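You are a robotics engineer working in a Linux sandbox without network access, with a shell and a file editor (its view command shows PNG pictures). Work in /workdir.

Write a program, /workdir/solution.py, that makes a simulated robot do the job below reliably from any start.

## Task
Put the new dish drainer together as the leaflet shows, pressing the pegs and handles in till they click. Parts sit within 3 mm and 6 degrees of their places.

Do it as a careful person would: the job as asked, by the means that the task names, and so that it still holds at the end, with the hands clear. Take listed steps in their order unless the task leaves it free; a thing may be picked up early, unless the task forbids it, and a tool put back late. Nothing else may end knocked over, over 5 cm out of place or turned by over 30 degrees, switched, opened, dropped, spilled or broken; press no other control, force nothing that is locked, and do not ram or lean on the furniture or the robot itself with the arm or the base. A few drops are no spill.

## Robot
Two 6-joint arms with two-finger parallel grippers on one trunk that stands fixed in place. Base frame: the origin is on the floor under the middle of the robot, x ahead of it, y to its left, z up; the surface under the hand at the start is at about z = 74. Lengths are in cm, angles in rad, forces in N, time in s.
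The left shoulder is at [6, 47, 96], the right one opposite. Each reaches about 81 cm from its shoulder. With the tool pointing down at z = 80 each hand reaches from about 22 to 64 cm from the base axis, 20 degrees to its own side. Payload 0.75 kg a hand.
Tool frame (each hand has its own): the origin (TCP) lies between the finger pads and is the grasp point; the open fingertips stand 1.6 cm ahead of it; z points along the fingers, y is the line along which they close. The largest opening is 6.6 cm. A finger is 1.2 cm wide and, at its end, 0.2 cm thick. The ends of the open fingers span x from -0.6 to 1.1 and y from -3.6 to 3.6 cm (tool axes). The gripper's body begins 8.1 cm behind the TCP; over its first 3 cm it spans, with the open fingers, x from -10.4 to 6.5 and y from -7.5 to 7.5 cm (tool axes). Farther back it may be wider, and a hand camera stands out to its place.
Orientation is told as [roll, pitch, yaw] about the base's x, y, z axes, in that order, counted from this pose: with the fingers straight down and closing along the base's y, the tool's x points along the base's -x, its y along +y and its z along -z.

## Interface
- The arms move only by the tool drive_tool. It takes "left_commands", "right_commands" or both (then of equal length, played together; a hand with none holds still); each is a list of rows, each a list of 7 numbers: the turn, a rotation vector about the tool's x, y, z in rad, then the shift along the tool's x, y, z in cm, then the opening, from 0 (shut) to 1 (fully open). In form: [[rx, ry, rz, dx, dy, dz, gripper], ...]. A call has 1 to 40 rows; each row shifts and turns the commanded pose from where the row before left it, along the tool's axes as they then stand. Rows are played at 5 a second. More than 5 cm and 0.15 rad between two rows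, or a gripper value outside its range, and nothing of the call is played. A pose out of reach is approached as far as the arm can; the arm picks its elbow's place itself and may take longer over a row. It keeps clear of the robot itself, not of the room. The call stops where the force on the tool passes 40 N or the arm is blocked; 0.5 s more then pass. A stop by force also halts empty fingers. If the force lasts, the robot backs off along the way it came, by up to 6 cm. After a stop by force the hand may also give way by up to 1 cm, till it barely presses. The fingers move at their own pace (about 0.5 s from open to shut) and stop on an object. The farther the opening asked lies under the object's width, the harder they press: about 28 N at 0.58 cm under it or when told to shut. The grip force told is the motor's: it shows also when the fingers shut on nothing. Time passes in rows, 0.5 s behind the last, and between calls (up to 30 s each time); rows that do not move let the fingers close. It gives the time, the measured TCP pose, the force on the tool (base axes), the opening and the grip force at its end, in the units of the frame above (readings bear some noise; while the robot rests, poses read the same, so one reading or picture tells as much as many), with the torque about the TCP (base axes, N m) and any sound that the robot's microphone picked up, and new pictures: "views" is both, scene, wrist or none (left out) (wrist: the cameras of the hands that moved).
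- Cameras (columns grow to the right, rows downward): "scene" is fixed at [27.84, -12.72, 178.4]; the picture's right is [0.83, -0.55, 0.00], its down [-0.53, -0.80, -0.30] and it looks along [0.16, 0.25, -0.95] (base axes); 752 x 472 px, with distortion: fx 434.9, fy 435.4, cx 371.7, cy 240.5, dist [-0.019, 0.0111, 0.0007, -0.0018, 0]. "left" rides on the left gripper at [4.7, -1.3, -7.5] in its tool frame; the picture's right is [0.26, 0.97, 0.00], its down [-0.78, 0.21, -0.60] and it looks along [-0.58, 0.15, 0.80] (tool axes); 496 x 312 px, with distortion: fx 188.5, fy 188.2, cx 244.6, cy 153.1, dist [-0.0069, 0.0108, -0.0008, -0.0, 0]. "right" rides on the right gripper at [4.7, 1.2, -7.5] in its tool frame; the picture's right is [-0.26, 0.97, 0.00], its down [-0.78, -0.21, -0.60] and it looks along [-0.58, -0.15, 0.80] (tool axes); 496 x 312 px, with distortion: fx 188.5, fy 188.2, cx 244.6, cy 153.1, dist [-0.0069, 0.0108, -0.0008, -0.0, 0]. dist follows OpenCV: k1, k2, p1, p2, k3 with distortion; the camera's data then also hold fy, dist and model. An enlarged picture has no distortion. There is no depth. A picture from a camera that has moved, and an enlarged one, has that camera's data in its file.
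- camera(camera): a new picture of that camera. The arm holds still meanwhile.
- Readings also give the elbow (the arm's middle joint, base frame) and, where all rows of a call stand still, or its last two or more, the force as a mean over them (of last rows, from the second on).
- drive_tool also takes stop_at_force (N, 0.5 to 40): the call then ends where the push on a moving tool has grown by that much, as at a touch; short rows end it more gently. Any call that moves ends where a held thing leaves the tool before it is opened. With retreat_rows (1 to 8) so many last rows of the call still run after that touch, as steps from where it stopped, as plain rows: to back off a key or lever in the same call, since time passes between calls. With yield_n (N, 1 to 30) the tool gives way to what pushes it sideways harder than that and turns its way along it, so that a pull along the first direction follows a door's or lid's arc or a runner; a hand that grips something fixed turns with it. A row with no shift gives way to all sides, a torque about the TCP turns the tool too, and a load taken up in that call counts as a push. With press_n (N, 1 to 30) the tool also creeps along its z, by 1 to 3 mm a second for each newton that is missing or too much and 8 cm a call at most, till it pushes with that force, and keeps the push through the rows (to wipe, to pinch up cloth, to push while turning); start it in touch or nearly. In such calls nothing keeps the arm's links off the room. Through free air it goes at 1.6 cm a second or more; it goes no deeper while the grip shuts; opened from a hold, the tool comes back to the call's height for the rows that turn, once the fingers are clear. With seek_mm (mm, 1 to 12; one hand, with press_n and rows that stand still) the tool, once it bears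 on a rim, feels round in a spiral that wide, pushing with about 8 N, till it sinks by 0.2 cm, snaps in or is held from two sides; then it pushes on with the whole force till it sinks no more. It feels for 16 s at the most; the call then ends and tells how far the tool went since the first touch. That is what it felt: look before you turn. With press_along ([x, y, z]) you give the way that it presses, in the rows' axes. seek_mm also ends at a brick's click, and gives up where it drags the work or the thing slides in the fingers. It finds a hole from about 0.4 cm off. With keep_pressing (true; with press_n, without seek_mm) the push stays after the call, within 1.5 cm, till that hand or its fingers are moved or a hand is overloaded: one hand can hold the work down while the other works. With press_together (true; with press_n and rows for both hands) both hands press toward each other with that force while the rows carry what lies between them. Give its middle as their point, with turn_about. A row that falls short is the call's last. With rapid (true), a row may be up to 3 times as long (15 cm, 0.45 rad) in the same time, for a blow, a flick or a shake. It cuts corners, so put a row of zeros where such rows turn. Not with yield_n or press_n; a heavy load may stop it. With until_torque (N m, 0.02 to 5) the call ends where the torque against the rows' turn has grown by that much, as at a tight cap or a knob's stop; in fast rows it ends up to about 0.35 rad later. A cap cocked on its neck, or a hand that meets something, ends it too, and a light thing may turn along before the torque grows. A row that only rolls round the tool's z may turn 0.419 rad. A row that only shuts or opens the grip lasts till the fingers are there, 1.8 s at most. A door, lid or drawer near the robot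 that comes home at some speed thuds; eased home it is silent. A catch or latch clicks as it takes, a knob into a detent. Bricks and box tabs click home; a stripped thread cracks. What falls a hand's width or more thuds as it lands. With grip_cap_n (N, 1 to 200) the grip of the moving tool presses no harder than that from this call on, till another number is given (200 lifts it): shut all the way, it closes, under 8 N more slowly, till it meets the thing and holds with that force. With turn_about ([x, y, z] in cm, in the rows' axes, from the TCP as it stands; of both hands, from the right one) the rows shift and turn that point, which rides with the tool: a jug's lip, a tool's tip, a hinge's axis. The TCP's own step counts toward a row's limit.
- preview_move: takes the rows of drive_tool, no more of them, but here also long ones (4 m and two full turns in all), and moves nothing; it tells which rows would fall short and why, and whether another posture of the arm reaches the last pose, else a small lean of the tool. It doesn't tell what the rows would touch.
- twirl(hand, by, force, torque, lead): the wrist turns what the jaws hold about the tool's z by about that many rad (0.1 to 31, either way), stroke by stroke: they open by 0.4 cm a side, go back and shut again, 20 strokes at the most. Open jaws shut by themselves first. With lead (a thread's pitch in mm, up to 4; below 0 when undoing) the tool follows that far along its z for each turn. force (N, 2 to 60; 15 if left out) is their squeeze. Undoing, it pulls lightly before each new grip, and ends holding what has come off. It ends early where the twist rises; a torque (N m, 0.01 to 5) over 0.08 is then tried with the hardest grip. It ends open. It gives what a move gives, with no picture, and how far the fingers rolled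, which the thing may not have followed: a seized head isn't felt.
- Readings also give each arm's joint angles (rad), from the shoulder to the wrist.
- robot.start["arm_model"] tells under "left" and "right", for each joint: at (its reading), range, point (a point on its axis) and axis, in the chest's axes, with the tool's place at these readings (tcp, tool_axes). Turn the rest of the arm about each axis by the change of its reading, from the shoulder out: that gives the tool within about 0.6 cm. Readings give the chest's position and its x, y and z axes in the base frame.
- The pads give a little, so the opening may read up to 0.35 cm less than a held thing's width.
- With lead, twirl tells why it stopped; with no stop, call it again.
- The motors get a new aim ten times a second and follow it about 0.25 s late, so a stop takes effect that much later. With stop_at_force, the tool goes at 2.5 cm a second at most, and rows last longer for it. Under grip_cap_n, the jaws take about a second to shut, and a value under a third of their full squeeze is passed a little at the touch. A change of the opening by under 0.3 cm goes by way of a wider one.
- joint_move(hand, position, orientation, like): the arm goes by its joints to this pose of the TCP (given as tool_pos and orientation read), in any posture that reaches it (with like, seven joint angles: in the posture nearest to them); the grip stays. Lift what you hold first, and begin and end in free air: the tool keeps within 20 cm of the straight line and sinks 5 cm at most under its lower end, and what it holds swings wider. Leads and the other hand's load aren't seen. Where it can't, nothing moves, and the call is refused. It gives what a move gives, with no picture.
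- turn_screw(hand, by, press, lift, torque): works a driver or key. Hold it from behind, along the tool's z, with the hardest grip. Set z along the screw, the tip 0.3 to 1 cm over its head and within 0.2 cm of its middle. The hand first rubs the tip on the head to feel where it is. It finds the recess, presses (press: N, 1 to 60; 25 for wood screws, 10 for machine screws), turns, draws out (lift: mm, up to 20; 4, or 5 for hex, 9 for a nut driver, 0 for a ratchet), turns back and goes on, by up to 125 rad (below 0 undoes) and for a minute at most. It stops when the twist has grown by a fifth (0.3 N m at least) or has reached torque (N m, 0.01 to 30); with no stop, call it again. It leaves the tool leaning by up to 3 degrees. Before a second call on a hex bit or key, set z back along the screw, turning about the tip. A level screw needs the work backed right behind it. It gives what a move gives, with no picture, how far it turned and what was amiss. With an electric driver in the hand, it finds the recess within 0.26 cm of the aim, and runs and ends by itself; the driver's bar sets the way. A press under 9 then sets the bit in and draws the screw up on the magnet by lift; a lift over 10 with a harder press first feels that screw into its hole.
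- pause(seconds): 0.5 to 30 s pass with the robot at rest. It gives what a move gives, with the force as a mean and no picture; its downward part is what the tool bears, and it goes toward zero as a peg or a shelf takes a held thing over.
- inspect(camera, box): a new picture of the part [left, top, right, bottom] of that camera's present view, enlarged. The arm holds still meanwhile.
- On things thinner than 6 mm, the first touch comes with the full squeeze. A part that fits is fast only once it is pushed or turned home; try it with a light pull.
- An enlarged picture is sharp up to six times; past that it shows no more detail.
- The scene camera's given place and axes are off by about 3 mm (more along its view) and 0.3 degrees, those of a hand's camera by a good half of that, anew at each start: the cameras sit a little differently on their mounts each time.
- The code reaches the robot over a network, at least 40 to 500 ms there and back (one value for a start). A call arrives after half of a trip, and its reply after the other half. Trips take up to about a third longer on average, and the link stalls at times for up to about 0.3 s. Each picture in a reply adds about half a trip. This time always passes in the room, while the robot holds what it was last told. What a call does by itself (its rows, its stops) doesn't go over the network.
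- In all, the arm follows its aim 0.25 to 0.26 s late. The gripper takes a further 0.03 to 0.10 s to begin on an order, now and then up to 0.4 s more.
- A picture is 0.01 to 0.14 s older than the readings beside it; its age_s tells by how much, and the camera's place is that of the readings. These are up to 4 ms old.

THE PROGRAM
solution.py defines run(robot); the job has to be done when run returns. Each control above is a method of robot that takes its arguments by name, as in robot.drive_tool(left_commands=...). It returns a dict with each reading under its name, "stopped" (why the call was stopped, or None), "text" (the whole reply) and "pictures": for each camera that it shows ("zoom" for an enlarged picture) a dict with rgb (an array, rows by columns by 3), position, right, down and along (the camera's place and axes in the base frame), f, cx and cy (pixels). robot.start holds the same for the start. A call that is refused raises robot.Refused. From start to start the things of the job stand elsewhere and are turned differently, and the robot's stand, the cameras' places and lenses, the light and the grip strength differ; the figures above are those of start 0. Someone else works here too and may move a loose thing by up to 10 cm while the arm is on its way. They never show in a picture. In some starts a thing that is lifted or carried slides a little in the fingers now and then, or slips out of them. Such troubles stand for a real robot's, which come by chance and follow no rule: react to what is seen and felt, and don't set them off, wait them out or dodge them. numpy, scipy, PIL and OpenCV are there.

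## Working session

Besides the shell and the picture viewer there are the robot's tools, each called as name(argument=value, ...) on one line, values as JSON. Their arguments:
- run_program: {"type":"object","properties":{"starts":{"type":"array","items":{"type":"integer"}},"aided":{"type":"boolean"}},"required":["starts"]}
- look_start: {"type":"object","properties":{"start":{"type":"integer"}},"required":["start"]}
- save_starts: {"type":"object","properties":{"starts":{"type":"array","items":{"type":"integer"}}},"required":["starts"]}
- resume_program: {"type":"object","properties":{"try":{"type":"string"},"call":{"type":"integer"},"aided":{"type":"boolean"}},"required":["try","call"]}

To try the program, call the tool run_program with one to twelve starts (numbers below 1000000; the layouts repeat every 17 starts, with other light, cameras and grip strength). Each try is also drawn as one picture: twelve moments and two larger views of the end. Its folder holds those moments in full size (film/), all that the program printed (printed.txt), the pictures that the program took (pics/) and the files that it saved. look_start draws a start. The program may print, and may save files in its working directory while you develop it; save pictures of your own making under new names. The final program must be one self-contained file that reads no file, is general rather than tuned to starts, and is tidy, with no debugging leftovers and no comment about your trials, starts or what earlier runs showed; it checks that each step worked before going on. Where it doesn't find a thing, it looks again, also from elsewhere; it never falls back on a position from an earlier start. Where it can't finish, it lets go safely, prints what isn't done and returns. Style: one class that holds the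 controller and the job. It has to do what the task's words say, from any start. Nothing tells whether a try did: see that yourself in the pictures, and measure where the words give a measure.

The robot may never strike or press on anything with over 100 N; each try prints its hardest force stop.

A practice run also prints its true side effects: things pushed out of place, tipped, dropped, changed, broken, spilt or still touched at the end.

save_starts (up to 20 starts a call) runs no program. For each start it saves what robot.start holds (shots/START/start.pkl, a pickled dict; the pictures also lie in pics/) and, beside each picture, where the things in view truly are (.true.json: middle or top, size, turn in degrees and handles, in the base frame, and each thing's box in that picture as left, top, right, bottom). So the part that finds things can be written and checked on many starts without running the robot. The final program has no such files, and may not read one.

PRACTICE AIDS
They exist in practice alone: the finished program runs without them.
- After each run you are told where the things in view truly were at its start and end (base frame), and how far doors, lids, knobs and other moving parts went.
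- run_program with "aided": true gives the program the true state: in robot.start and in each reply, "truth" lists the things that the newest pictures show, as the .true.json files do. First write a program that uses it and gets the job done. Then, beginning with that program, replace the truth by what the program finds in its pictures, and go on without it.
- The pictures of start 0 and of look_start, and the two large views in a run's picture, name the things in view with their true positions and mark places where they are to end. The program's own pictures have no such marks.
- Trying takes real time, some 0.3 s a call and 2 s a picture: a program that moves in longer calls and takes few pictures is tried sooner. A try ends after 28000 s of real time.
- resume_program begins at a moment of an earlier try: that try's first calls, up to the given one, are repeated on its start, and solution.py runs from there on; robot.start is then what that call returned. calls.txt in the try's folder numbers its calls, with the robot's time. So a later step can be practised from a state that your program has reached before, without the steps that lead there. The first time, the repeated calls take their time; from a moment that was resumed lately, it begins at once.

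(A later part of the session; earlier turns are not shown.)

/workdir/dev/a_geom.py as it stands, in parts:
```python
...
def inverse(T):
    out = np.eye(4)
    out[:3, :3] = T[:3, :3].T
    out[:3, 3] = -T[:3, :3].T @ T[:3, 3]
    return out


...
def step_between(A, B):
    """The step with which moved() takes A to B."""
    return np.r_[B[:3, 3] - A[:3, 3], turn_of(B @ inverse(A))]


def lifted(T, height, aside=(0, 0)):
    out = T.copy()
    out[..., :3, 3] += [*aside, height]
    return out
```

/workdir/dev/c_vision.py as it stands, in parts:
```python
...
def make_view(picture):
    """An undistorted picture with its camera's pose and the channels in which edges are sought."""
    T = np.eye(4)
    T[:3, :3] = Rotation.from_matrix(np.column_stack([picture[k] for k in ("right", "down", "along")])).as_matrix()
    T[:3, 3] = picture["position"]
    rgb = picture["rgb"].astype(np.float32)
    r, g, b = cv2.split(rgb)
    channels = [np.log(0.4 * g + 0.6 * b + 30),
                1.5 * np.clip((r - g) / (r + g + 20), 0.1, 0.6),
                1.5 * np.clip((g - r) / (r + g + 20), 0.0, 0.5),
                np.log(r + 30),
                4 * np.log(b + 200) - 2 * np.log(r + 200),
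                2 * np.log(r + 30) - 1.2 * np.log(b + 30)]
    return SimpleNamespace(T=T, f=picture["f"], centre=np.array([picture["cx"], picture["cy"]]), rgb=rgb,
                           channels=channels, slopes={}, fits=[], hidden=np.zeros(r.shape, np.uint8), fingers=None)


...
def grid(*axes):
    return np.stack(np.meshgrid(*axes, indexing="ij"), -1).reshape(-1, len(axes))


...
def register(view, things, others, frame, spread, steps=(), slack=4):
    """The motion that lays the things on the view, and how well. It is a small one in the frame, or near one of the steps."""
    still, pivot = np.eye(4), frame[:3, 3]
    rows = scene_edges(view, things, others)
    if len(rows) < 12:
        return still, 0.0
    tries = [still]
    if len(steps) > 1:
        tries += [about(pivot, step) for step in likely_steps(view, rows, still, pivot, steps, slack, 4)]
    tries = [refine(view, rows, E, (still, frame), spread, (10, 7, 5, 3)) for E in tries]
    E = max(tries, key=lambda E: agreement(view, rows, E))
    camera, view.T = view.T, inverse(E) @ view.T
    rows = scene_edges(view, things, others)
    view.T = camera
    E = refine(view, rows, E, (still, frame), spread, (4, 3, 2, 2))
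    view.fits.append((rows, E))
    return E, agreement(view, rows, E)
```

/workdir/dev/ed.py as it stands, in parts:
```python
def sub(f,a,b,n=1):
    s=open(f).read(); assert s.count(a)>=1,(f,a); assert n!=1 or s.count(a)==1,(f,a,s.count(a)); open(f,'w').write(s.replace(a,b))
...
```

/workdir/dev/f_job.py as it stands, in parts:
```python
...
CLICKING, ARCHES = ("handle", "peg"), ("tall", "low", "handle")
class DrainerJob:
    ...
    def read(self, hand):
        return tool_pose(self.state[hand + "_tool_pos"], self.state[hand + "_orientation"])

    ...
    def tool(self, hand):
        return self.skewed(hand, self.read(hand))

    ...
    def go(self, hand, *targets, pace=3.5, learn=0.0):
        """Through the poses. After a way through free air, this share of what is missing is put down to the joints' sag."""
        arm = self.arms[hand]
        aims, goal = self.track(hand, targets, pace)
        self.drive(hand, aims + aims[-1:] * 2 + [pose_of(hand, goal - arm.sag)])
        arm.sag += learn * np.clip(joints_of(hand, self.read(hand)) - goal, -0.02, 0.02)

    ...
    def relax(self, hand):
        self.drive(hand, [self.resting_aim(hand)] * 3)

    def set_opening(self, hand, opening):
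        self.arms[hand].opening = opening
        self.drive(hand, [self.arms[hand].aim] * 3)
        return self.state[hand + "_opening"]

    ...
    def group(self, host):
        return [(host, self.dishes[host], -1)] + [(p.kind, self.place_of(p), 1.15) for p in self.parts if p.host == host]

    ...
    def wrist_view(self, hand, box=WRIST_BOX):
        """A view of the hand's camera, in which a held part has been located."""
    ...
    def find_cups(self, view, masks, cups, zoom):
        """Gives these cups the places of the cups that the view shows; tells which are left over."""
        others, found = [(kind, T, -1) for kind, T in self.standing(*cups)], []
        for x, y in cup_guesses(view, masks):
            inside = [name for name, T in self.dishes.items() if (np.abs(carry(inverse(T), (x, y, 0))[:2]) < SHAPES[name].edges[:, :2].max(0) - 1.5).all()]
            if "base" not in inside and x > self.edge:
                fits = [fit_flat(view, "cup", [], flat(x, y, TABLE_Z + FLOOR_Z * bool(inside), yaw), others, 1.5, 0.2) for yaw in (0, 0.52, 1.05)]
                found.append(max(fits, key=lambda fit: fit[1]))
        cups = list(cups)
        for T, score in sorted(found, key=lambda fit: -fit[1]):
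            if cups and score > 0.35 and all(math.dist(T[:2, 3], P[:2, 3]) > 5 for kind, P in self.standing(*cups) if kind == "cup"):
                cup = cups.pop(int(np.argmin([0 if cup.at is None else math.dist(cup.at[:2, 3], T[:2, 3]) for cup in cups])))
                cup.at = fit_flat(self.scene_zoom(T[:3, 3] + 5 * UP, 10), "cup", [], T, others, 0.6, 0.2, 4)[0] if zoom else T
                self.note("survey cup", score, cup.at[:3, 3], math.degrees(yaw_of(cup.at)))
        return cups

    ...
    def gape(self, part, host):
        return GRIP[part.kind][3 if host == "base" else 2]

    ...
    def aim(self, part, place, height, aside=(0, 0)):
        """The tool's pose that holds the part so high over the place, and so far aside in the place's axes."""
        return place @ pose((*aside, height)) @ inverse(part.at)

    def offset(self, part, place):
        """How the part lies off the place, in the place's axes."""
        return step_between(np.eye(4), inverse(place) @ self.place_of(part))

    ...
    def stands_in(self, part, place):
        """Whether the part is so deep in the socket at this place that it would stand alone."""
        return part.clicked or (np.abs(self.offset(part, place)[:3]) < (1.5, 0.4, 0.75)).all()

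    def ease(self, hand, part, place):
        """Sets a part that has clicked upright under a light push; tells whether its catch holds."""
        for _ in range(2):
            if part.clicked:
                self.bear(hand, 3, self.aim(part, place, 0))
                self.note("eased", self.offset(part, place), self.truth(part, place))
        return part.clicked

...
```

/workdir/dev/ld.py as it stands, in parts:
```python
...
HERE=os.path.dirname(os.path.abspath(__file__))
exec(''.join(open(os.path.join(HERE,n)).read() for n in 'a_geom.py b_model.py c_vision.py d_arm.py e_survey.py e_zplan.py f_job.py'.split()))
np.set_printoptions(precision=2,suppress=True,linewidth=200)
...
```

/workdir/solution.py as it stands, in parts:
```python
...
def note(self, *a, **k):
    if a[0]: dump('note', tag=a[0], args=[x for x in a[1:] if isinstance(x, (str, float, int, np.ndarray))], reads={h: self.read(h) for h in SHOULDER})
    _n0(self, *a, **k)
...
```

```bash
cd /workdir; sed -n 400,800p dev/f_job.py
```

```text
        return place @ pose((*aside, height)) @ inverse(part.at)

    def offset(self, part, place):
        """How the part lies off the place, in the place's axes."""
        return step_between(np.eye(4), inverse(place) @ self.place_of(part))

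    def seen_offset(self, hand, part, host, place):
        self.sight(hand, self.group(host))
        self.note("seen", self.offset(part, place), self.truth(part, place))
        return self.offset(part, place)

    def insert(self, hand, part, host, place):
        """Brings the held part over the dish's socket at this place, and sets it in."""
        if np.linalg.norm(self.offset(part, place)[:3]) > 2:
            high = self.aim(part, place, CARRY)
            self.travel(hand, lifted(high, 0, -STAND_BACK * high[:2, 2]))
            self.sight(hand, self.group(host), wide=True)
            self.go(hand, self.aim(part, place, CARRY), self.aim(part, place, 3.0), pace=1.5, learn=0.5)
        for attempt in range(8 if FEELS[part.kind] == 1 else 4):
            if self.offset(part, place)[2] < 2:
                self.relax(hand)
                self.go(hand, lifted(self.tool(hand), 2.8 - self.offset(part, place)[2]), pace=0.5)
            middle = 0.6 * np.array(SEARCH[max(0, attempt - 1)]) if FEELS[part.kind] == 1 else np.array([0.2 * wrap(attempt, 3), 0])
            self.sight(hand, self.group(host))
            for _ in range(2):
                self.settle(hand, self.aim(part, place, 1.75, middle), part.at[:3, 3], 0.12)
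                here = self.seen_offset(hand, part, host, place)
                if math.dist(here[:2], middle) < 0.15 and here[2] > 1.4:
                    break
            self.note("over", attempt, self.offset(part, place), self.truth(part, place))
            if self.feel_in(hand, part, host, place, middle):
                self.note("RESULT", part.kind, attempt)
                return
        raise RuntimeError(f"the {part.kind} does not go in")

    def feel_in(self, hand, part, host, place, middle):
        """Lowers the part and slides it over the socket's rim till it sinks in; tells whether it then stands in the socket."""
        drift, level = np.zeros(2), None
        self.go(hand, self.aim(part, place, 0.8, middle), pace=0.3)
        part.touched = True
        self.note("down", self.offset(part, place), self.truth(part, place))
        for aside in middle + SEARCH[:FEELS[part.kind]]:
            for _ in range(3):
                sunk = self.bear(hand, 3, self.aim(part, place, 0, aside - drift))
                here = self.offset(part, place)
                self.note("touch", aside, here, self.truth(part, place))
                if sunk < 0.1 or here[2] < 0.7:
                    break
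            if part.kind in ARCHES and not part.clicked:
                here = self.seen_offset(hand, part, host, place)
            if level is None:
                level = math.inf if part.kind == "peg" else max(0.8, here[2] - 0.3)
            if part.clicked or here[2] < level or self.one_end_in(part, here):
                if self.press_home(hand, part, host, place, aside):
                    return True
                here = self.offset(part, place)
                level = here[2] - 0.25
            if np.abs(here[3:5]).max() > 0.1 or math.hypot(*here[:2]) > 0.9:
                return False
            drift = np.clip(drift + 0.5 * (here[:2] - aside), -0.3, 0.3)
        return False

    def one_end_in(self, part, here):
        """Whether the bar of a part at this offset dips into the socket with one end, while the other lies on the socket's end."""
        return part.kind in ARCHES and 0.3 < here[2] < 1.1 and 0.04 < abs(here[4]) < 0.2 and here[0] * here[4] < 0

    def rock_in(self, hand, part, place, here):
        """Slides such a part till its low end meets the socket's wall and sets it level there; tells where it then lies."""
        side = np.sign(here[4])
        self.bear(hand, 2, lifted(self.tool(hand), 0, place[:2, 0] * (0.55 * side - here[0])))
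        self.note("slid", self.offset(part, place), self.truth(part, place))
        self.go(hand, self.aim(part, place, 0.3, (0.45 * side, 0)), pace=0.25)
        self.note("rocked", self.offset(part, place), self.truth(part, place))
        return 0.2 * side, 0

    def press_home(self, hand, part, host, place, aside=(0, 0)):
        """Presses the part down till it clicks or is seen on the socket's floor; tells whether it stands in the socket."""
        clicks, here = part.kind in CLICKING and host == "base", self.offset(part, place)
        part.touched = True
        for force in (6, 9, 12, 15, 18) if clicks else (4, 6, 8):
            if self.ease(hand, part, place):
                return True
            if self.one_end_in(part, here):
                aside = self.rock_in(hand, part, place, here)
            elif not clicks and here[2] > 0.2:
                self.go(hand, self.aim(part, place, max(-0.1, here[2] - 0.6), aside), pace=0.25)
            self.bear(hand, force, self.aim(part, place, 0, aside))
            self.note("push", force, self.offset(part, place), self.truth(part, place))
            if not part.clicked and (part.kind != "peg" or force > 9):
                here = self.seen_offset(hand, part, host, place)
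                astray = here[2] > 0.9 or abs(here[3]) > 0.12 or math.hypot(*here[:2]) > 0.9
                if (not clicks and here[2] < 0.3) or (astray and not self.one_end_in(part, here)):
                    break
        return self.ease(hand, part, place) or self.stands_in(part, place)

    def stands_in(self, part, place):
        """Whether the part is so deep in the socket at this place that it would stand alone."""
        return part.clicked or (np.abs(self.offset(part, place)[:3]) < (1.5, 0.4, 0.75)).all()

    def ease(self, hand, part, place):
        """Sets a part that has clicked upright under a light push; tells whether its catch holds."""
        for _ in range(2):
            if part.clicked:
                self.bear(hand, 3, self.aim(part, place, 0))
                self.note("eased", self.offset(part, place), self.truth(part, place))
        return part.clicked

    def stand(self, hand, part, place):
        """Lowers the held part till it stands at this place."""
        self.travel(hand, self.aim(part, place, CARRY + FLOOR_Z))
        self.wrist_view(hand)
        self.go(hand, self.aim(part, place, CARRY + FLOOR_Z), self.aim(part, place, 2.5), pace=1.5, learn=0.7)
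        self.settle(hand, self.aim(part, place, 1.5), part.at[:3, 3], 0.4)
        self.go(hand, self.aim(part, place, 0.3), pace=0.4)
        for _ in range(8):
            if self.bear(hand, 4, self.aim(part, place, 0)) < 0.08:
                break
        self.relax(hand)
        self.note("stood", self.offset(part, place))

    def put(self, hand, part, host, place):
        """Puts the held part at this place, in a dish or on the table, and lets go of it."""
        if host:
            self.insert(hand, part, host, place)
            self.let_go(hand, part, host, inverse(self.dishes[host]) @ place)
        else:
            self.stand(hand, part, place)
            T = self.place_of(part)
            self.let_go(hand, part, None, flat(*T[:2, 3], place[2, 3], yaw_of(T)))

    def let_go(self, hand, part, host, at):
        self.relax(hand)
        before = self.tool(hand)
        self.set_opening(hand, self.gape(part, host))
        self.note("opened", step_between(np.eye(4), inverse(before) @ self.tool(hand)), self.state[hand + "_opening"])
        part.host, part.at = host, at
        self.rise(hand)
        self.note("risen", step_between(before, self.tool(hand)))

    def sits(self, hand, part):
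        """Looks whether the part that was let go stands in its socket as it should; if not, notes how it stands."""
        place = self.dishes["base"] @ part.goal
        view, things, top = self.sight(hand, self.group("base")), [(part.kind, place, 1.15)], place @ pose(GRIP[part.kind][0] * UP)
        steps = grid(span(0.4, 0.4), [0], [0.3, 0.6, 1.2], span(0.12, 0.06), span(0.12, 0.06), [0])
        steps = (steps.reshape(-1, 3) @ place[:3, :3].T).reshape(-1, 6)
        E, score = register(view, things, (), place, [0.1, 0.1, 0.1, 0.06, 0.06, 0.03])
        raised, raised_score = register(view, things, (), top, [0.5, 0.5, 0.6, 0.08, 0.08, 0.03], steps)
        found = (raised if raised_score > score + 0.15 else E) @ place
        self.note("CHECK", part.kind, score, step_between(np.eye(4), inverse(place) @ found), raised_score, self.truth(part, place), view=view)
        part.sure = (max(score, raised_score) > 0.3 and found[2, 3] - place[2, 3] < 0.35 and tilt_of(found) < (0.05 if part.kind == "peg" else 0.07)
                     and (part.clicked or part.kind not in CLICKING))
        part.at = part.goal if part.sure else inverse(self.dishes["base"]) @ found
        return part.sure

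    def grasp_costs(self, hand, part, tools, opening):
        return self.effort(hand, tools, CARRY) + crowding(tools, opening, balls_of(self.standing(part)))

    def choose(self, part, places):
        """The cheapest way to take the part to the place given for each hand: its cost, the hand, the grasp and its style."""
        (poses, styles), options = GRASPS[part.kind], []
        for hand, place in places.items():
            picks = self.grasp_costs(hand, part, self.place_of(part) @ poses, GRIP[part.kind][2])
            totals = styles + part.tried[hand] + picks.min(1) + self.grasp_costs(hand, part, place @ poses, GRIP[part.kind][3]).min(1)
            style = np.argmin(totals)
            options.append((totals[style], hand, poses[style, np.argmin(picks[style])], style))
        return min(options, key=lambda option: option[0])

    def best_turn(self, hand, part, place):
        """The cost of bringing the held part to the place, and the turn of the place that suits the hand best."""
        count = GRASPS[part.kind][0].shape[1]
        places = np.array([place @ flat(0, 0, 0, 2 * math.pi * k / count) for k in range(count)])
        costs = self.grasp_costs(hand, part, places @ inverse(part.at), GRIP[part.kind][3])
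        return costs.min(), places[np.argmin(costs)]

    def fit(self, seat, part):
        """Fetches this part, or any of the right kind, and seats it."""
        places = dict.fromkeys(SHOULDER, self.dishes["base"] @ seat_pose(seat))
        parts = [part] if part else [p for p in self.parts if p.kind == seat[0] and p.host != "base"]
        cost, hand, G, style, part = min([(*self.choose(p, places), p) for p in parts], key=lambda option: option[0])
        self.note("FIT", seat, hand, cost, tilt_of(G @ TOOL_DOWN))
        if cost > 12:
            raise RuntimeError(f"the {part.kind} cannot be taken to its seat")
        part.seat = seat
        part.tried[hand][style] += 0.7
        self.grasp(hand, part, G)
        self.deliver(hand, part)

    def deliver(self, hand, part):
        """Seats the held part. Where the seat is out of reach, or has failed twice, the part goes back."""
        part.rounds += 1
        cost, place = self.best_turn(hand, part, self.dishes["base"] @ seat_pose(part.seat)) if part.seat else (NEVER, None)
        if cost > 14 or part.rounds > 2:
            self.put(hand, part, part.home[0], self.home_of(hand, part))
            return
        part.goal = inverse(self.dishes["base"]) @ place
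        self.put(hand, part, "base", place)
        self.troubles = self.drags = 0
        self.confirm(part)

    def confirm(self, part):
        """Makes sure that a part on the base sits right. If not, it is pressed home where it stands, or by turns set in anew."""
        hand, place = part.hand, self.dishes["base"] @ part.goal
        if math.dist(self.tool(hand)[:2, 3], (place @ part.grasp)[:2, 3]) > 3:
            self.hover(hand, place @ part.grasp, self.group("base"))
        while not self.sits(hand, part) and part.repairs < REPAIRS:
            part.repairs += 1
            self.grasp(hand, part, part.grasp)
            high = self.offset(part, place)[2] > 0.35 and not part.clicked
            if (high and part.repairs % 2 == 0) or (not self.press_home(hand, part, "base", place) and high):
                self.insert(hand, part, "base", place)
            self.let_go(hand, part, "base", part.goal)

    def home_of(self, hand, part):
        host, at = part.home
        return self.best_turn(hand, part, self.dishes[host] @ at if host else at)[1]

    def set_aside(self, cup, course):
        """Stands a cup on free ground, on the table or in the pegs' tray, out of the way of the drags to come."""
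        drags, tray = [move for move in course if move.path], self.dishes["peg_tray"]
        rims = [gaps_to(self.dishes[name], (14.5, 11.5), 1.8) for name in HOLDERS]
        holders = [gaps_to(tray @ flat(x, y, 0), HOLDER[kind][:2], 0) for kind, x, y in HOLDERS["peg_tray"]]
        room = np.maximum(np.min([self.bare_table - 1.5, *rims], axis=0), np.min([-rims[1] - 0.3, self.bare_table, *holders], axis=0))
        for T in [self.dishes["base"]] + [T for move in drags for T in move.path]:
            room = np.minimum(room, gaps_to(T, (17, 11.5), 1.65) - 1.5 * (rims[1] > 0))
        cells = grid(MAP_X, MAP_Y)
        spots = [((T @ move.hold[0])[:2, 3], 9) for move in drags for T in move.path]
        for point, radius in spots + [(T[:2, 3], 5 if kind == "cup" else 2) for kind, T in self.standing(cup)]:
            room = np.minimum(room, np.linalg.norm(cells - point, axis=1).reshape(room.shape) - radius)
        options = []
        for hand in SHOULDER:
            far = np.linalg.norm(cells - SHOULDER[hand][:2], axis=1).reshape(room.shape)
            worth = np.minimum(room, 6.5) - 0.02 * np.abs(far - 38) - 9 * ((far > 60) | (far < 26) | (np.abs(MAP_Y) > 56))
            x, y, _ = peaks(worth[None], 1, 0)[0]
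            place = flat(x, y, TABLE_Z + FLOOR_Z * (at_cells(rims[1], np.array([x, y])) < 0), yaw_of(tray))
            cost, _, G, _ = self.choose(cup, {hand: place})
            options.append((cost + 3 * max(0, 4.5 - worth.max()) ** 2, hand, G, place))
        cost, hand, G, place = min(options, key=lambda option: option[0])
        self.note("ASIDE", hand, cost, cup.at[:2, 3], place[:2, 3])
        if cost > 12:
            raise RuntimeError("there is no room to set a cup aside")
        cup.seat = None
        self.grasp(hand, cup, G)
        self.put(hand, cup, None, self.best_turn(hand, cup, place)[1])

    def drag(self, hand, hold, path):
        """Slides the base along the path."""
        G, width, _ = hold
        arm = self.arms[hand]
        self.come_over(hand, self.dishes["base"] @ G, self.group("base"), width + 1.35, 3.6)
        self.settle(hand, lifted(self.dishes["base"] @ G, 2.4), within=0.25)
        self.settle(hand, self.dishes["base"] @ G)
        try:
            found = self.set_opening(hand, 0)
            self.note("hold", found, width, self.state[hand + "_grip_force"])
            if abs(found - width) > 0.45:
                raise RuntimeError("the fingers missed the base")
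            tools = [lifted(T @ G, 0.1) for T in path[1:]]
            self.go(hand, *tools, pace=0.9)
            for _ in range(2):
                miss = step_between(self.tool(hand), tools[-1]) * [1, 1, 0, 0, 0, 1]
                self.note("dragged", miss, self.state[hand + "_opening"], self.truth(None, None))
                if not 0.6 < math.hypot(*miss[:2]) + 15 * abs(miss[5]) < 4:
                    break
                self.drive(hand, [moved(arm.aim, miss * k / 3) for k in (1, 2, 3, 3, 3)])
        finally:
            self.relax(hand)
            T = self.tool(hand) @ inverse(G)
            self.dishes["base"] = flat(*T[:2, 3], TABLE_Z, yaw_of(T))
            self.set_opening(hand, width + 1.0)
            self.rise(hand)

    # ------------------------------------------------------------ planning

    def plan(self):
        """The drags of the base and the seatings that finish the job, in the leaflet's order."""
        loose, trays = [p for p in self.parts if p.host != "base"], [self.dishes[tray] for tray in HOLDERS]
        cups = [p for p in loose if p.kind == "cup"]
        gaps = np.min([self.open_ground] + [gaps_to(T, (14.5, 11.5), 1.8) for T in trays], axis=0)
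        bounds = np.min([self.open_ground + 0.6] + [gaps_to(T, (14.5, 11.5), 1.8) + NUDGE for T in self.tray_homes.values()], axis=0)
        near_cups = np.min([np.full(gaps.shape, 99.0)] + [gaps_to(cup.at, (2.6, 2.6), 0.6) for cup in cups], axis=0)
        lattice = base_lattice(self.dishes["base"], trays, gaps, bounds, near_cups, self.edge)
        heights = height_map(balls_of([(p.kind, self.place_of(p)) for p in loose if p.host]), trays)
        margins, reaches = np.where(np.arange(len(lattice.poses)) == lattice.here, 0, 0.7), {}

        def reach(hand, seat):
            if (hand, seat) not in reaches:
                places = lattice.poses @ seat_pose(seat)
                near = (np.linalg.norm(places[:, :2, 3] - SHOULDER[hand][:2], axis=1) < 73) & (places[:, 0, 3] > self.edge + 0.5)
                bases, tools = lattice.poses[near], seat_pose(seat) @ GRASPS[seat[0]][0]
                costs = self.effort(hand, bases[:, None, None] @ tools, CARRY, margins[near, None, None]) if near.any() else np.zeros((0, *tools.shape[:2]))
                for k in np.ndindex(tools.shape[:2]):
                    able = costs[(..., *k)] < 6
                    costs[(able, *k)] += 3 * bumps(bases[able], tools[k], GRIP[seat[0]][3], heights)
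                reaches[hand, seat] = near, costs
            return reaches[hand, seat]

        def seating(seat, part, done):
            kind, costs = seat[0], np.full(len(lattice.poses), NEVER)
            poses, styles = GRASPS[kind]
            crowd = crowding(seat_pose(seat) @ poses, GRIP[kind][3], balls_of([(other[0], seat_pose(other)) for other in done]))
            sources = np.array([self.place_of(p) for p in ([part] if part else loose) if p.kind == kind])
            for hand in SHOULDER:
                picks = styles + self.effort(hand, sources[:, None, None] @ poses, CARRY).min(2).mean(0)
                if picks.min() < 8:
                    near, puts = reach(hand, seat)
                    costs[near] = np.minimum(costs[near], (puts + crowd + picks[:, None]).min((1, 2)))
            return np.where(costs < 10, costs, NEVER) + lattice.unease

        steps = []
        for kind in dict.fromkeys(seat[0] for seat in SEATS if seat not in self.filled):
            seats = [seat for seat in SEATS if seat[0] == kind and seat not in self.filled]
            parts = [cups, cups[::-1]] if kind == "cup" else [[None] * len(seats)]
            steps.append([list(zip(order, those)) for order in (seats, seats[::-1]) for those in parts])
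        course, total = cheapest_course(lattice, hold_graph(lattice, heights, self.effort), steps, self.filled, seating, 1.5 * self.drags)
        self.note("PLAN", total, len(lattice.poses), *[(m.hand, m.hold[0][:2, 3], m.hold[2], m.path[-1][:2, 3], math.degrees(yaw_of(m.path[-1]))) if m.path else m.seat[0] + str(SEATS.index(m.seat)) for m in course])
        if not course:
            raise RuntimeError("no place for the base brings its seats within reach")
        return course

    def in_the_way(self, cup, move):
        balls = balls_of([(cup.kind, cup.at)])
        return any(at_cells(gaps_to(T, (17, 11.5), 1.65), cup.at[:2, 3]) < 4.6 or clearance(T @ move.hold[0], FULL_OPENING, balls) < 1.2 for T in move.path)

    def follow(self, course):
        """Does the course up to and with its first drag."""
        for k, move in enumerate(course):
            if not move.path:
                self.fit(move.seat, move.part)
                if move.seat not in self.filled:
                    raise RuntimeError(f"the {move.seat[0]} had to go back")
                continue
            for cup in [p for p in self.parts if not p.host]:
                if self.in_the_way(cup, move):
                    self.set_aside(cup, course[k:])
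            self.drag(move.hand, move.hold, move.path)
            self.drags += 1
            return

    def advance(self):
        """Looks the table over and goes on with the job."""
        for hand in SHOULDER:
            self.leave_seated(hand)
        self.survey()
        loaded = [hand for hand in SHOULDER if self.held(hand)]
        for hand in loaded:
            self.check_grip(hand)
            self.deliver(hand, self.held(hand))
        for part in self.doubtful():
            part.repairs += 1
            self.confirm(part)
        if not loaded and len(self.filled) < len(SEATS):
            self.follow(self.plan())

    def doubtful(self):
        return [part for part in self.parts if part.host == "base" and not part.sure and part.repairs < REPAIRS]

    def leave_seated(self, hand):
        """Lets go of a part that stands in its socket, for a pull on it could lift the base."""
        part = self.held(hand)
        if part and part.goal is not None and self.stands_in(part, self.dishes["base"] @ part.goal):
            self.let_go(hand, part, "base", part.goal)

    def withdraw(self, hand):
        """Stands what the hand still holds where it came from, and takes the hand clear."""
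        self.leave_seated(hand)
        part = self.held(hand)
        if part:
            if tilt_of(part.at @ part.grasp) > 0.3:
                part.at = part.gripped = inverse(part.grasp)
            self.put(hand, part, None, self.home_of(hand, part))
        self.park(hand)

    def attempt(self, step, *arguments):
        """Tells whether the step worked out."""
        try:
            step(*arguments)
            return True
        except (RuntimeError, self.robot.Refused) as trouble:
            print(trouble)
            self.note("TROUBLE", str(trouble))
            self.troubles += 1
            return False

    def run(self):
        for hand in SHOULDER:
            self.attempt(self.find_mount, hand)
        while (len(self.filled) < len(SEATS) or self.doubtful()) and self.troubles < 6:
            self.attempt(self.advance)
        for hand in sorted(SHOULDER, key=lambda hand: not self.held(hand)):
            if not self.attempt(self.withdraw, hand):
                self.attempt(self.withdraw, hand)
        undone = [f"a {NAMES[part.kind]} does not sit in its socket" for part in self.parts if not part.sure]
        print("Not done: " + "; ".join(undone) if undone else "The drainer is put together.")
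        self.note("END", len(self.filled), self.verdict())


def run(robot):
    DrainerJob(robot).run()
```

```bash
cd /workdir; cat dev/g_dev.py dev/build.py dev/ed.py dev/x8.py dev/lg.sh dev/vs.py dev/st2.py
```

```text
import pickle
np.set_printoptions(precision=2, suppress=True, linewidth=200)
LOG = open("log.txt", "w"); VIEWS = []
NCALL = [0]; DUMP = [None]; TRUTH = [None]
def _note(self, *a, view=None, reply=None):
    if reply is not None:
        NCALL[0] += 1
        if reply.get('truth'): TRUTH[0] = reply['truth']
        if 'zoom' in reply.get('pictures', {}) and 'heard' not in reply['text']: return
        odd = [l for l in reply['text'].split('\n') if not l.startswith(('time', 'left_', 'right_', 'chest', 'left joints', 'right joints', 'stops so far')) and l.strip()]
        if odd: print('   TEXT', NCALL[0], ' / '.join(odd)[:300], file=LOG, flush=True)
        return
    def f(x):
        if isinstance(x, np.ndarray) and x.shape == (6,): return "[%.2f %.2f %.2f | %.1f %.1f %.1f]" % (*x[:3], *np.degrees(x[3:]))
        if isinstance(x, float): return "%.2f" % x
        if isinstance(x, tuple): return "(" + " ".join(map(f, x)) + ")"
        return str(x)
    tag = ""
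    if view is not None:
        tag = "#%d" % len(VIEWS); VIEWS.append(1)
        raw = view.rgb.astype(np.uint8)[:, :, ::-1]
        im = cv2.resize(raw, None, fx=2, fy=2, interpolation=cv2.INTER_LINEAR)
        for px, n, way, w in view.drawn:
            for p, nn, aa, b in zip(px, n, way, w):
                q = (p + 0.5) * 2 - 0.5; t = nn[::-1] * [1, -1] * 1.2
                cv2.line(im, tuple(np.rint((q - t) * 8).astype(int)), tuple(np.rint((q + t) * 8).astype(int)), (0, 255, 0) if b > 0.2 and abs(aa) < 1.2 else (255, 0, 255), 1, cv2.LINE_AA, 3)
        cv2.putText(im, tag + " " + str(a[0]), (5, im.shape[0] - 8), 0, 0.8, (0, 255, 255), 2)
        cv2.imwrite("v%03d.jpg" % (len(VIEWS) - 1), im)
    print("%.0f/%d" % (self.state["time"], NCALL[0]), *map(f, a), tag, file=LOG, flush=True)
DrainerJob.note = _note
_mv = make_view
def make_view(p):
    v = _mv(p); v.drawn = []; return v
_reg = register
def register(view, *a, **k):
    n = len(view.fits); T0 = view.T.copy(); out = _reg(view, *a, **k)
    for rows, E in view.fits[n:]:
        if len(rows): view.drawn.append(match_edges(view, rows, E, 2.5))
    return out
KIND = {'drainer base': 'base', 'tall plate hoop': 'tall', 'low plate hoop': 'low', 'cutlery cup': 'cup', 'tumbler peg': 'peg', 'drainer handle': 'handle'}
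def true_things(truth):
    return [(KIND[t['name']], flat(*t['centre'][:2], t['foot_top_z'][0], np.radians(t['yaw'] + (90 if KIND[t['name']] in ('tall', 'low', 'handle') else 0)))) for t in truth if t['name'] in KIND]
def true_survey(job):
    W = true_things(job.robot.camera(camera='scene')['truth'])
    job.dishes['base'] = [T for k, T in W if k == 'base'][0]
    H = [T for k, T in W if k in ('tall', 'low')]; P = [T for k, T in W if k == 'peg']; G = [T for k, T in W if k == 'handle']
    job.dishes['hoop_tray'] = flat(*np.mean([T[:2, 3] for T in H], 0), 74, wrap(yaw_of(H[0]), np.pi))
    job.dishes['peg_tray'] = flat(*np.mean([T[:2, 3] for T in P], 0), 74, wrap(yaw_of(G[0]), np.pi)) @ pose((10.5, 0, 0))
    for p, T in zip(job.parts[-2:], [T for k, T in W if k == 'cup']): p.at = T
def _truth(self, part, place):
    tr = self.state.get('truth')
    if not tr: return ''
    out = ''
    b = [t for t in tr if t['name'] == 'drainer base']
    if b:
        self._tb = flat(*b[0]['centre'][:2], 74, np.radians(b[0]['yaw']))
    if part is not None:
        S = getattr(self, '_tb', self.dishes['base']) @ inverse(self.dishes['base']) @ place
        c = [t for t in tr if KIND.get(t['name']) == part.kind]
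        if c:
            t = min(c, key=lambda t: np.linalg.norm(np.array(t['centre'][:2]) - S[:2, 3]))
            out = 'TRUE d %s z %.1f yaw %.0f tilt %s' % ((np.array(t['centre'][:2]) - S[:2, 3]) @ S[:2, :2], t['centre'][2] - t['size'][2] / 2 - 74.4, np.degrees(wrap(np.radians(t['yaw']) - yaw_of(S), np.pi / 2)), t['tilt'])
    if part is not None and c and b: dump('eval', kind=part.kind, place=place, read=self.read(part.hand), base=self.dishes['base'], tb=self._tb, t=t, est=self.offset(part, place), held=part.host in SHOULDER)
    if b: out += ' base %s %s' % (b[0]['centre'][:2], b[0]['yaw'])
    return out
DrainerJob.truth = _truth
def _verdict(self):
    tr = self.robot.camera(camera='scene').get('truth')
    if not tr: return ''
    b = [t for t in tr if t['name'] == 'drainer base'][0]; B = flat(*b['centre'][:2], 74, np.radians(b['yaw'])); bad = []
    for seat in SEATS:
        S = B @ seat_pose(seat); c = [t for t in tr if KIND.get(t['name']) == seat[0]]
        if not c: bad.append(seat); continue
        t = min(c, key=lambda t: np.linalg.norm(np.array(t['centre'][:2]) - S[:2, 3]))
        d = np.linalg.norm(np.array(t['centre'][:2]) - S[:2, 3]); z = t['centre'][2] - t['size'][2] / 2 - 74.4
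        if d > 0.35 or z > 0.3 or t['tilt'] > 4: bad.append((seat[0], round(d, 2), round(z, 2), t['tilt']))
    return 'VERDICT ' + (str(bad) if bad else 'ok')
DrainerJob.verdict = _verdict

def dump(ev, **k):
    if DUMP[0]: pickle.dump(dict(ev=ev, call=NCALL[0], **k), DUMP[0]); DUMP[0].flush()
_look = DrainerJob.look
def look(self, camera, box=None):
    v = _look(self, camera, box)
    if DUMP[0] and camera != 'scene':
        a = self.arms[camera]; p = self.held(camera)
        dump('view', hand=camera, png=cv2.imencode('.webp', v.rgb.astype(np.uint8), [cv2.IMWRITE_WEBP_QUALITY, 101])[1], T=v.T.copy(), f=v.f, centre=v.centre, told=a.told_mount, mount=a.mount, skew=a.skew.copy(),
             opening=self.state[camera + '_opening'], part=p and dict(kind=p.kind, at=p.at, gripped=p.gripped, touched=p.touched), truth=TRUTH[0])
    return v
DrainerJob.look = look
_orient = DrainerJob.orient
def orient(self, hand, view, things, wide):
    dump('orient', things=things, wide=wide); return _orient(self, hand, view, things, wide)
DrainerJob.orient = orient
_n0 = DrainerJob.note
def note(self, *a, **k):
    if a[0]: dump('note', tag=a[0], args=[x for x in a[1:] if isinstance(x, (str, float, int, np.ndarray))], reads={h: self.read(h) for h in SHOULDER})
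    _n0(self, *a, **k)
DrainerJob.note = note
_grasp = DrainerJob.grasp
def grasp(self, hand, part, G):
    dump('grasp', hand=hand, kind=part.kind, P=self.place_of(part), G=G, host=part.host); return _grasp(self, hand, part, G)
DrainerJob.grasp = grasp
import sys,os
HERE=os.path.dirname(os.path.abspath(__file__))
open('/workdir/solution.py','w').write(''.join(open(os.path.join(HERE,n)).read() for n in sys.argv[1:]))
def sub(f,a,b,n=1):
    s=open(f).read(); assert s.count(a)>=1,(f,a); assert n!=1 or s.count(a)==1,(f,a,s.count(a)); open(f,'w').write(s.replace(a,b))
def between(f,a,b,new):
    s=open(f).read(); i=s.index(a); j=s.index(b,i) if b else len(s); open(f,'w').write(s[:i]+new+s[j:])
DUMP[0] = open('dump.pkl', 'wb')
# lg.sh run from to [pattern to drop]
awk -F'[/ ]' -v a=$2 -v b=$3 '{if ($1 ~ /^[0-9]+$/) t=$1; if (t>=a && t<=b) print}' /workdir/runs/$1/log.txt | grep -v -e "${4:-settle}" | sed 's/ base \[.*\] [-0-9.]*//; s/  */ /g' | cut -c1-${W:-170}
from sheet import *
d=sys.argv[1]; cols=int(sys.argv[2]); sc=float(sys.argv[3])
ims=[cv2.resize(cv2.imread(f'{d}/v{int(a):03d}.jpg'),None,fx=sc,fy=sc,interpolation=cv2.INTER_AREA) for a in sys.argv[4:]]
cv2.imwrite('/workdir/a.png',sheet(ims,cols))
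import re,sys,glob,numpy as np,collections
np.set_printoptions(precision=2,suppress=True,linewidth=200)
D=collections.defaultdict(list)
def v6(l): 
    m=re.search(r'\[([^\[\]]*?)\|(.*?)\]',l); return np.array((m[1]+m[2]).split(),float)
for f in sorted(sum([glob.glob(a+'/log.txt') for a in sys.argv[1:]],[])):
    cur=None; ns=0
    for l in open(f):
        w=l.split()
        if len(w)<2: continue
        if w[1]=='FIT': cur=dict(kind=w[2][1:],pts=set(),att=0,f=f,t=w[0],tilt=0); D[cur['kind']].append(cur)
        if cur is None: continue
        if w[1]=='over': cur['att']+=1; cur.setdefault('over',v6(l))
        if w[1]=='down': cur.setdefault('down',v6(l))
        if w[1]=='touch': cur['pts'].add((cur['att'],l[l.index('['):l.index(']')]))
        m=re.search(r'tilt (\d+)',l)
        if m and w[1] in('touch','push'): cur['tilt']=max(cur['tilt'],int(m[1]))
        if w[1]=='push': cur['F']=int(w[2])
        if w[1]=='CHECK': cur['end']=int(m[1]) if m else -1
for k,L in D.items():
    L=[c for c in L if 'down' in c]
    o=np.array([c['over'][:3] for c in L]); d=np.array([c['down'][:3] for c in L])
    print(k,len(L),'over rms',np.sqrt((o[:,:2]**2).mean(0)),'z',o[:,2].mean().round(2),o[:,2].std().round(2),'down rms',np.sqrt((d[:,:2]**2).mean(0)),'max',np.abs(d[:,:2]).max(0))
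    print('   points',[len(c['pts']) for c in L]); print('   attempts',[c['att'] for c in L if c['att']>1],'maxtilt',[c['tilt'] for c in L]); print('   end tilt',[c.get('end') for c in L])
    if k in('peg','handle'): print('   F',[c.get('F',0) for c in L])
```

```bash
cd /workdir; grep -h "CHECK handle" runs/03[01]_*/log.txt | awk '{print $4}' | sort -n | head -20 | tr '\n' ' '; echo; grep -n "FIT (handle" runs/031_start64/log.txt | cut -c1-100; grep -n "heard" runs/031_start64/log.txt | cut -c1-150; cat runs/031_start64/printed.txt | tail -5
```

```text
0.47 0.62 0.64 0.67 0.69 0.69 0.70 0.70 0.72 0.73 0.73 0.74 0.75 0.75 0.75 0.76 0.76 0.76 0.77 0.77 
293:555/252 FIT (handle -15.20 0 1.57) right 0.40 0.20 
466:764/374 FIT (handle 15.20 0 1.57) right 1.10 0.20 
489:   TEXT 394 heard: snap
518:   TEXT 419 heard: snap
550:   TEXT 447 heard: snap
583:   TEXT 476 heard: snap
615:   TEXT 504 heard: snap
Not done: a handle does not sit in its socket
```

```bash
cd /workdir; W=190 sh dev/lg.sh 031_start64 555 700 "settle\|held\|hand " | head -60; grep -c . runs/031_start64/calls.txt; sed -n 255,275p runs/031_start64/calls.txt | cut -c1-220
```

```text
555/251 risen [0.07 -0.14 5.26 | -0.2 0.1 0.2] 
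555/252 CHECK cup 0.72 [-0.08 0.02 -0.05 | 0.1 0.5 0.4] 0.76 TRUE d [ 0.07 -0.06] z 0.0 yaw 0 tilt 0 #76
555/252 FIT (handle -15.20 0 1.57) right 0.40 0.20 
562/256 part 0.87 [-0.00 -0.01 0.00 | -0.1 -0.1 -0.1] 
569/259 grip 0.85 33.70 
588/269 seen [0.07 0.06 1.72 | 0.0 -0.0 -0.1] TRUE d [0.16 0.02] z 1.8 yaw -1 tilt 1 
588/269 over 0 [0.07 0.06 1.72 | 0.0 -0.0 -0.1] TRUE d [0.16 0.02] z 1.8 yaw -1 tilt 1 
591/270 down [-0.08 -0.00 0.92 | 0.0 0.0 0.3] TRUE d [ 0.09 -0.05] z 1.0 yaw 0 tilt 1 
593/271 touch [0. 0.] [-0.17 -0.06 0.63 | -0.2 0.3 -0.0] TRUE d [0.02 0.02] z 0.8 yaw 0 tilt 1 
593/272 seen [-0.06 0.01 0.65 | -0.3 0.2 -0.1] TRUE d [0.02 0.02] z 0.8 yaw 0 tilt 1 
596/273 push 6 [-0.40 -0.10 0.05 | -0.0 0.9 0.2] TRUE d [-0.06 -0.04] z 0.1 yaw 0 tilt 1 
596/274 seen [0.03 -0.00 0.02 | -0.2 0.2 -0.5] TRUE d [-0.06 -0.04] z 0.1 yaw 0 tilt 1 
599/275 push 9 [-0.07 0.05 -0.08 | 0.1 0.2 -0.3] TRUE d [-0.06 -0.04] z 0.0 yaw 0 tilt 0 
599/276 seen [0.02 0.01 -0.07 | -0.3 -1.0 -0.5] TRUE d [-0.06 -0.04] z 0.0 yaw 0 tilt 0 
603/277 push 12 [-0.09 0.06 -0.11 | 0.3 0.1 -0.3] TRUE d [-0.06 -0.04] z 0.0 yaw 0 tilt 0 
603/278 seen [0.03 -0.01 -0.09 | -0.4 -1.0 -0.5] TRUE d [-0.06 -0.04] z 0.0 yaw 0 tilt 0 
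606/279 push 15 [-0.07 0.08 -0.15 | 0.3 0.1 -0.3] TRUE d [-0.06 -0.04] z 0.0 yaw 0 tilt 0 
606/280 seen [0.03 -0.03 -0.13 | -0.5 -1.0 -0.5] TRUE d [-0.06 -0.04] z 0.0 yaw 0 tilt 0 
610/281 push 18 [-0.11 0.03 -0.19 | 0.1 0.4 -0.5] TRUE d [-0.06 -0.04] z 0.0 yaw 0 tilt 0 
610/282 seen [0.03 -0.04 -0.16 | -0.4 -0.9 -0.6] TRUE d [-0.06 -0.04] z 0.0 yaw 0 tilt 0 
610/282 RESULT handle 0 
613/284 opened [-0.02 0.00 -0.02 | 0.0 -0.0 -0.0] 1.55 
616/285 risen [-0.05 0.01 7.13 | 0.0 -0.0 0.2] 
616/286 CHECK handle 0.62 [-0.03 -0.04 -0.01 | -0.6 -0.9 -0.5] 0.75 TRUE d [-0.12 0.03] z 0.0 yaw 0 tilt 0 #89
622/290 part 0.90 [-0.02 0.00 0.00 | -0.0 0.3 -0.0] 
629/293 grip 0.84 33.20 
632/295 push 6 [-0.10 0.08 -0.06 | 0.3 0.4 -0.4] TRUE d [-0.2 -0.04] z 0.0 yaw 0 tilt 0 
632/296 seen [0.01 0.00 -0.04 | -0.4 -0.5 -0.5] TRUE d [-0.2 -0.04] z 0.0 yaw 0 tilt 0 
635/297 push 9 [-0.07 0.07 -0.06 | 0.4 0.3 -0.6] TRUE d [-0.2 -0.04] z 0.0 yaw 0 tilt 0 
635/298 seen [-0.00 -0.02 -0.06 | -0.5 -0.5 -0.7] TRUE d [-0.2 -0.04] z 0.0 yaw 0 tilt 0 
638/299 push 12 [-0.11 0.08 -0.11 | 0.3 0.4 -0.5] TRUE d [-0.2 -0.04] z 0.0 yaw 0 tilt 0 
638/300 seen [0.02 -0.01 -0.09 | -0.5 -0.6 -0.6] TRUE d [-0.2 -0.04] z 0.0 yaw 0 tilt 0 
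642/301 push 15 [-0.09 0.07 -0.13 | 0.3 0.5 -0.5] TRUE d [-0.2 -0.04] z 0.0 yaw 0 tilt 0 
642/302 seen [0.03 0.01 -0.11 | -0.5 -0.7 -0.6] TRUE d [-0.2 -0.04] z 0.0 yaw 0 tilt 0 
645/303 push 18 [-0.09 0.06 -0.16 | 0.3 0.4 -0.5] TRUE d [-0.2 -0.04] z 0.0 yaw 0 tilt 0 
645/304 seen [0.04 -0.03 -0.15 | -0.5 -0.8 -0.6] TRUE d [-0.2 -0.04] z 0.0 yaw 0 tilt 0 
649/306 opened [-0.01 0.01 -0.01 | -0.2 -0.1 -0.1] 1.52 
652/307 risen [0.08 0.03 7.27 | 0.0 0.4 0.2] 
652/308 CHECK handle 0.73 [-0.01 -0.07 0.04 | -1.1 -1.1 -1.0] 0.76 TRUE d [-0.2 -0.04] z 0.0 yaw 0 tilt 0 #98
658/312 part 0.89 [-0.04 0.03 -0.00 | 0.1 0.5 0.4] 
664/315 grip 0.86 32.90 
667/317 push 6 [-0.09 0.07 -0.07 | 0.3 0.1 -0.4] TRUE d [-0.2 -0.04] z 0.0 yaw 0 tilt 0 
667/318 seen [-0.01 -0.02 -0.07 | -0.6 -0.7 -0.6] TRUE d [-0.2 -0.04] z 0.0 yaw 0 tilt 0 
671/319 push 9 [-0.09 0.08 -0.09 | 0.4 0.1 -0.5] TRUE d [-0.2 -0.04] z 0.0 yaw 0 tilt 0 
671/320 seen [0.03 -0.01 -0.08 | -0.6 -0.7 -0.6] TRUE d [-0.2 -0.04] z 0.0 yaw 0 tilt 0 
674/321 push 12 [-0.05 0.09 -0.11 | 0.4 0.1 -0.4] TRUE d [-0.2 -0.04] z 0.0 yaw 0 tilt 0 
674/322 seen [0.05 -0.00 -0.10 | -0.6 -0.7 -0.6] TRUE d [-0.2 -0.04] z 0.0 yaw 0 tilt 0 
678/323 push 15 [-0.06 0.10 -0.16 | 0.4 0.1 -0.5] TRUE d [ 0.07 -0.04] z 0.0 yaw -1 tilt 0 
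678/324 seen [0.02 -0.03 -0.14 | -0.7 -0.7 -0.5] TRUE d [ 0.07 -0.04] z 0.0 yaw -1 tilt 0 
682/325 push 18 [-0.04 0.06 -0.27 | 0.1 0.1 -0.5] TRUE d [ 0.07 -0.04] z 0.0 yaw -1 tilt 0 
682/326 seen [0.08 -0.02 -0.25 | -0.4 -1.1 -0.6] TRUE d [ 0.07 -0.04] z 0.0 yaw -1 tilt 0 
686/328 opened [-0.01 -0.01 0.00 | 0.0 -0.0 -0.0] 1.56 
689/329 risen [0.02 -0.08 6.86 | -0.3 0.3 -0.1] 
689/330 CHECK handle 0.75 [-0.00 -0.07 0.03 | -1.1 -1.5 -0.8] 0.78 TRUE d [0.14 0.03] z 0.0 yaw -1 tilt 0 #107
695/334 part 0.89 [-0.03 0.02 -0.00 | -0.0 0.6 0.2] 
512
255 562.5 s drive_tool
256 562.6 s inspect
257 565.1 s drive_tool
258 567.4 s drive_tool
259 568.8 s drive_tool
260 568.9 s inspect
261 572.9 s drive_tool
262 577.3 s drive_tool
263 577.4 s inspect
264 581.4 s drive_tool
265 581.5 s inspect
266 584.5 s drive_tool
267 586.5 s drive_tool
268 588.5 s drive_tool
269 588.7 s inspect
270 591.3 s drive_tool
271 593.1 s drive_tool
272 593.2 s inspect
273 595.8 s drive_tool
274 595.9 s inspect
275 599.1 s drive_tool
```

```bash
cd /workdir; cp -r dev dev_bak8; cd dev; python - <<'E'
from ed import *
f='f_job.py'
sub(f,'level = math.inf if part.kind == "peg" else','level = math.inf if part.kind in CLICKING else')
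sub(f,'''                    break
        return self.ease(hand, part, place) or self.stands_in(part, place)
''','''                    break
        if clicks and not part.clicked and here[2] < 0.2:
            self.tug(hand, part, place)
        return self.ease(hand, part, place) or self.stands_in(part, place)

    def tug(self, hand, part, place):
        """Tries a part that has come down without a sound with a light pull: if its catch has taken, the base comes along."""
        part.clicked = True
        self.relax(hand)
        self.go(hand, lifted(self.tool(hand), 0.8), pace=0.2)
        steps = grid([0], [0], np.arange(0, 1, 0.1), [0], [0], [0])
        E, score = register(self.wrist_view(hand), self.group("base"), (), place, [0.2, 0.2, 1.0, 0.03, 0.03, 0.02], steps)
        self.note("TUG", part.kind, part.clicked, score, self.offset(part, place), self.offset(part, E @ place), self.truth(part, place))
        part.clicked = part.clicked and score > 0.4 and self.offset(part, E @ place)[2] < 0.3
        self.go(hand, self.aim(part, place, 0), pace=0.2)
''')
sub(f,'if cups and score > 0.35 and','if cups and score > 0.45 and')
sub(f,'''        before = self.tool(hand)
        self.set_opening(hand, self.gape(part, host))
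        self.note("opened", step_between(np.eye(4), inverse(before) @ self.tool(hand)), self.state[hand + "_opening"])
''','''        self.set_opening(hand, self.gape(part, host))
''')
sub(f,'''        self.note("risen", step_between(before, self.tool(hand)))
''','')
E
cat > final.py <<'E'
import re,os
HERE=os.path.dirname(os.path.abspath(__file__))
s=''.join(open(os.path.join(HERE,n)).read() for n in 'a_geom.py b_model.py c_vision.py d_arm.py e_survey.py e_zplan.py f_job.py'.split())
s=''.join(l for l in s.splitlines(True) if not l.strip().startswith(('self.note(','view.fits.append')))
s=s.replace('fits=[], ','')
assert 'self.note' not in s and 'truth' not in s and 'verdict' not in s
open('/workdir/solution.py','w').write(s); compile(s,'s','exec'); print(len(s.splitlines()),'lines')
E
python final.py; python lint.py; cat lint.py | head -30; grep -h "survey cup" ../runs/03[01]_*/log.txt | awk '{print $4}' | sort -n | head -12 | tr '\n' ' '
```

```text
1715 lines
unused total in plan
unused globals {'_'}
unused methods {'__init__'}
unread attrs set()
unknown attrs set()
import ast,sys,builtins,re
src=open('/workdir/solution.py').read(); tree=ast.parse(src)
glob={n.id for s in tree.body for n in ast.walk(s) if isinstance(n,ast.Name) and isinstance(n.ctx,ast.Store) and not isinstance(s,(ast.FunctionDef,ast.ClassDef))}
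for s in tree.body:
    if isinstance(s,(ast.FunctionDef,ast.ClassDef)): glob.add(s.name)
    if isinstance(s,(ast.Import,ast.ImportFrom)): glob|={(a.asname or a.name).split('.')[0] for a in s.names}
funcs=[s for s in tree.body if isinstance(s,ast.FunctionDef)]+[m for s in tree.body if isinstance(s,ast.ClassDef) for m in s.body if isinstance(m,ast.FunctionDef)]
for f in funcs:
    st={n.id for n in ast.walk(f) if isinstance(n,ast.Name) and isinstance(n.ctx,ast.Store)}
    args={a.arg for n in ast.walk(f) if isinstance(n,ast.arguments) for a in n.args+n.kwonlyargs+[x for x in(n.vararg,n.kwarg) if x]}
    inner={n.name for n in ast.walk(f) if isinstance(n,ast.FunctionDef)}|{n.name for n in ast.walk(f) if isinstance(n,ast.ExceptHandler)}
    ld={n.id for n in ast.walk(f) if isinstance(n,ast.Name) and isinstance(n.ctx,ast.Load)}
    for u in ld-st-args-inner-glob-set(dir(builtins)): print('undefined',u,'in',f.name)
    for u in (st|args)-ld-{'_','self'}: print('unused',u,'in',f.name)
allld={n.id for n in ast.walk(tree) if isinstance(n,ast.Name) and isinstance(n.ctx,ast.Load)}
print('unused globals',glob-allld-{'run'})
ald={n.attr for n in ast.walk(tree) if isinstance(n,ast.Attribute) and isinstance(n.ctx,ast.Load)}
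meth={m.name:m for s in tree.body if isinstance(s,ast.ClassDef) for m in s.body if isinstance(m,ast.FunctionDef)}
print('unused methods',set(meth)-ald)
ast_={n.attr for n in ast.walk(tree) if isinstance(n,ast.Attribute) and isinstance(n.ctx,ast.Store)}|{k.arg for n in ast.walk(tree) if isinstance(n,ast.Call) and getattr(n.func,'id','')=='SimpleNamespace' for k in n.keywords}
print('unread attrs',ast_-ald)
print('unknown attrs',{(n.value.id,n.attr) for n in ast.walk(tree) if isinstance(n,ast.Attribute) and getattr(n.value,'id','') in('self','part','arm','view','p','cup','move') and n.attr not in ast_|set(meth)})
fd={f.name:f for f in tree.body if isinstance(f,ast.FunctionDef)}
for n in ast.walk(tree):
    if isinstance(n,ast.Call) and not any(isinstance(a,ast.Starred) for a in n.args):
        if isinstance(n.func,ast.Attribute) and getattr(n.func.value,'id','')=='self' and n.func.attr in meth: f=meth[n.func.attr]; k=1
        elif getattr(n.func,'id','') in fd: f=fd[n.func.id]; k=0
        else: continue
        c=len(n.args)+len(n.keywords)+k; a=f.args
        if c<len(a.args)-len(a.defaults) or (c>len(a.args) and not a.vararg and not a.kwarg): print('arity',f.name,n.lineno)
0.37 0.38 0.38 0.39 0.39 0.39 0.39 0.42 0.43 0.44 0.45 0.45 
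```

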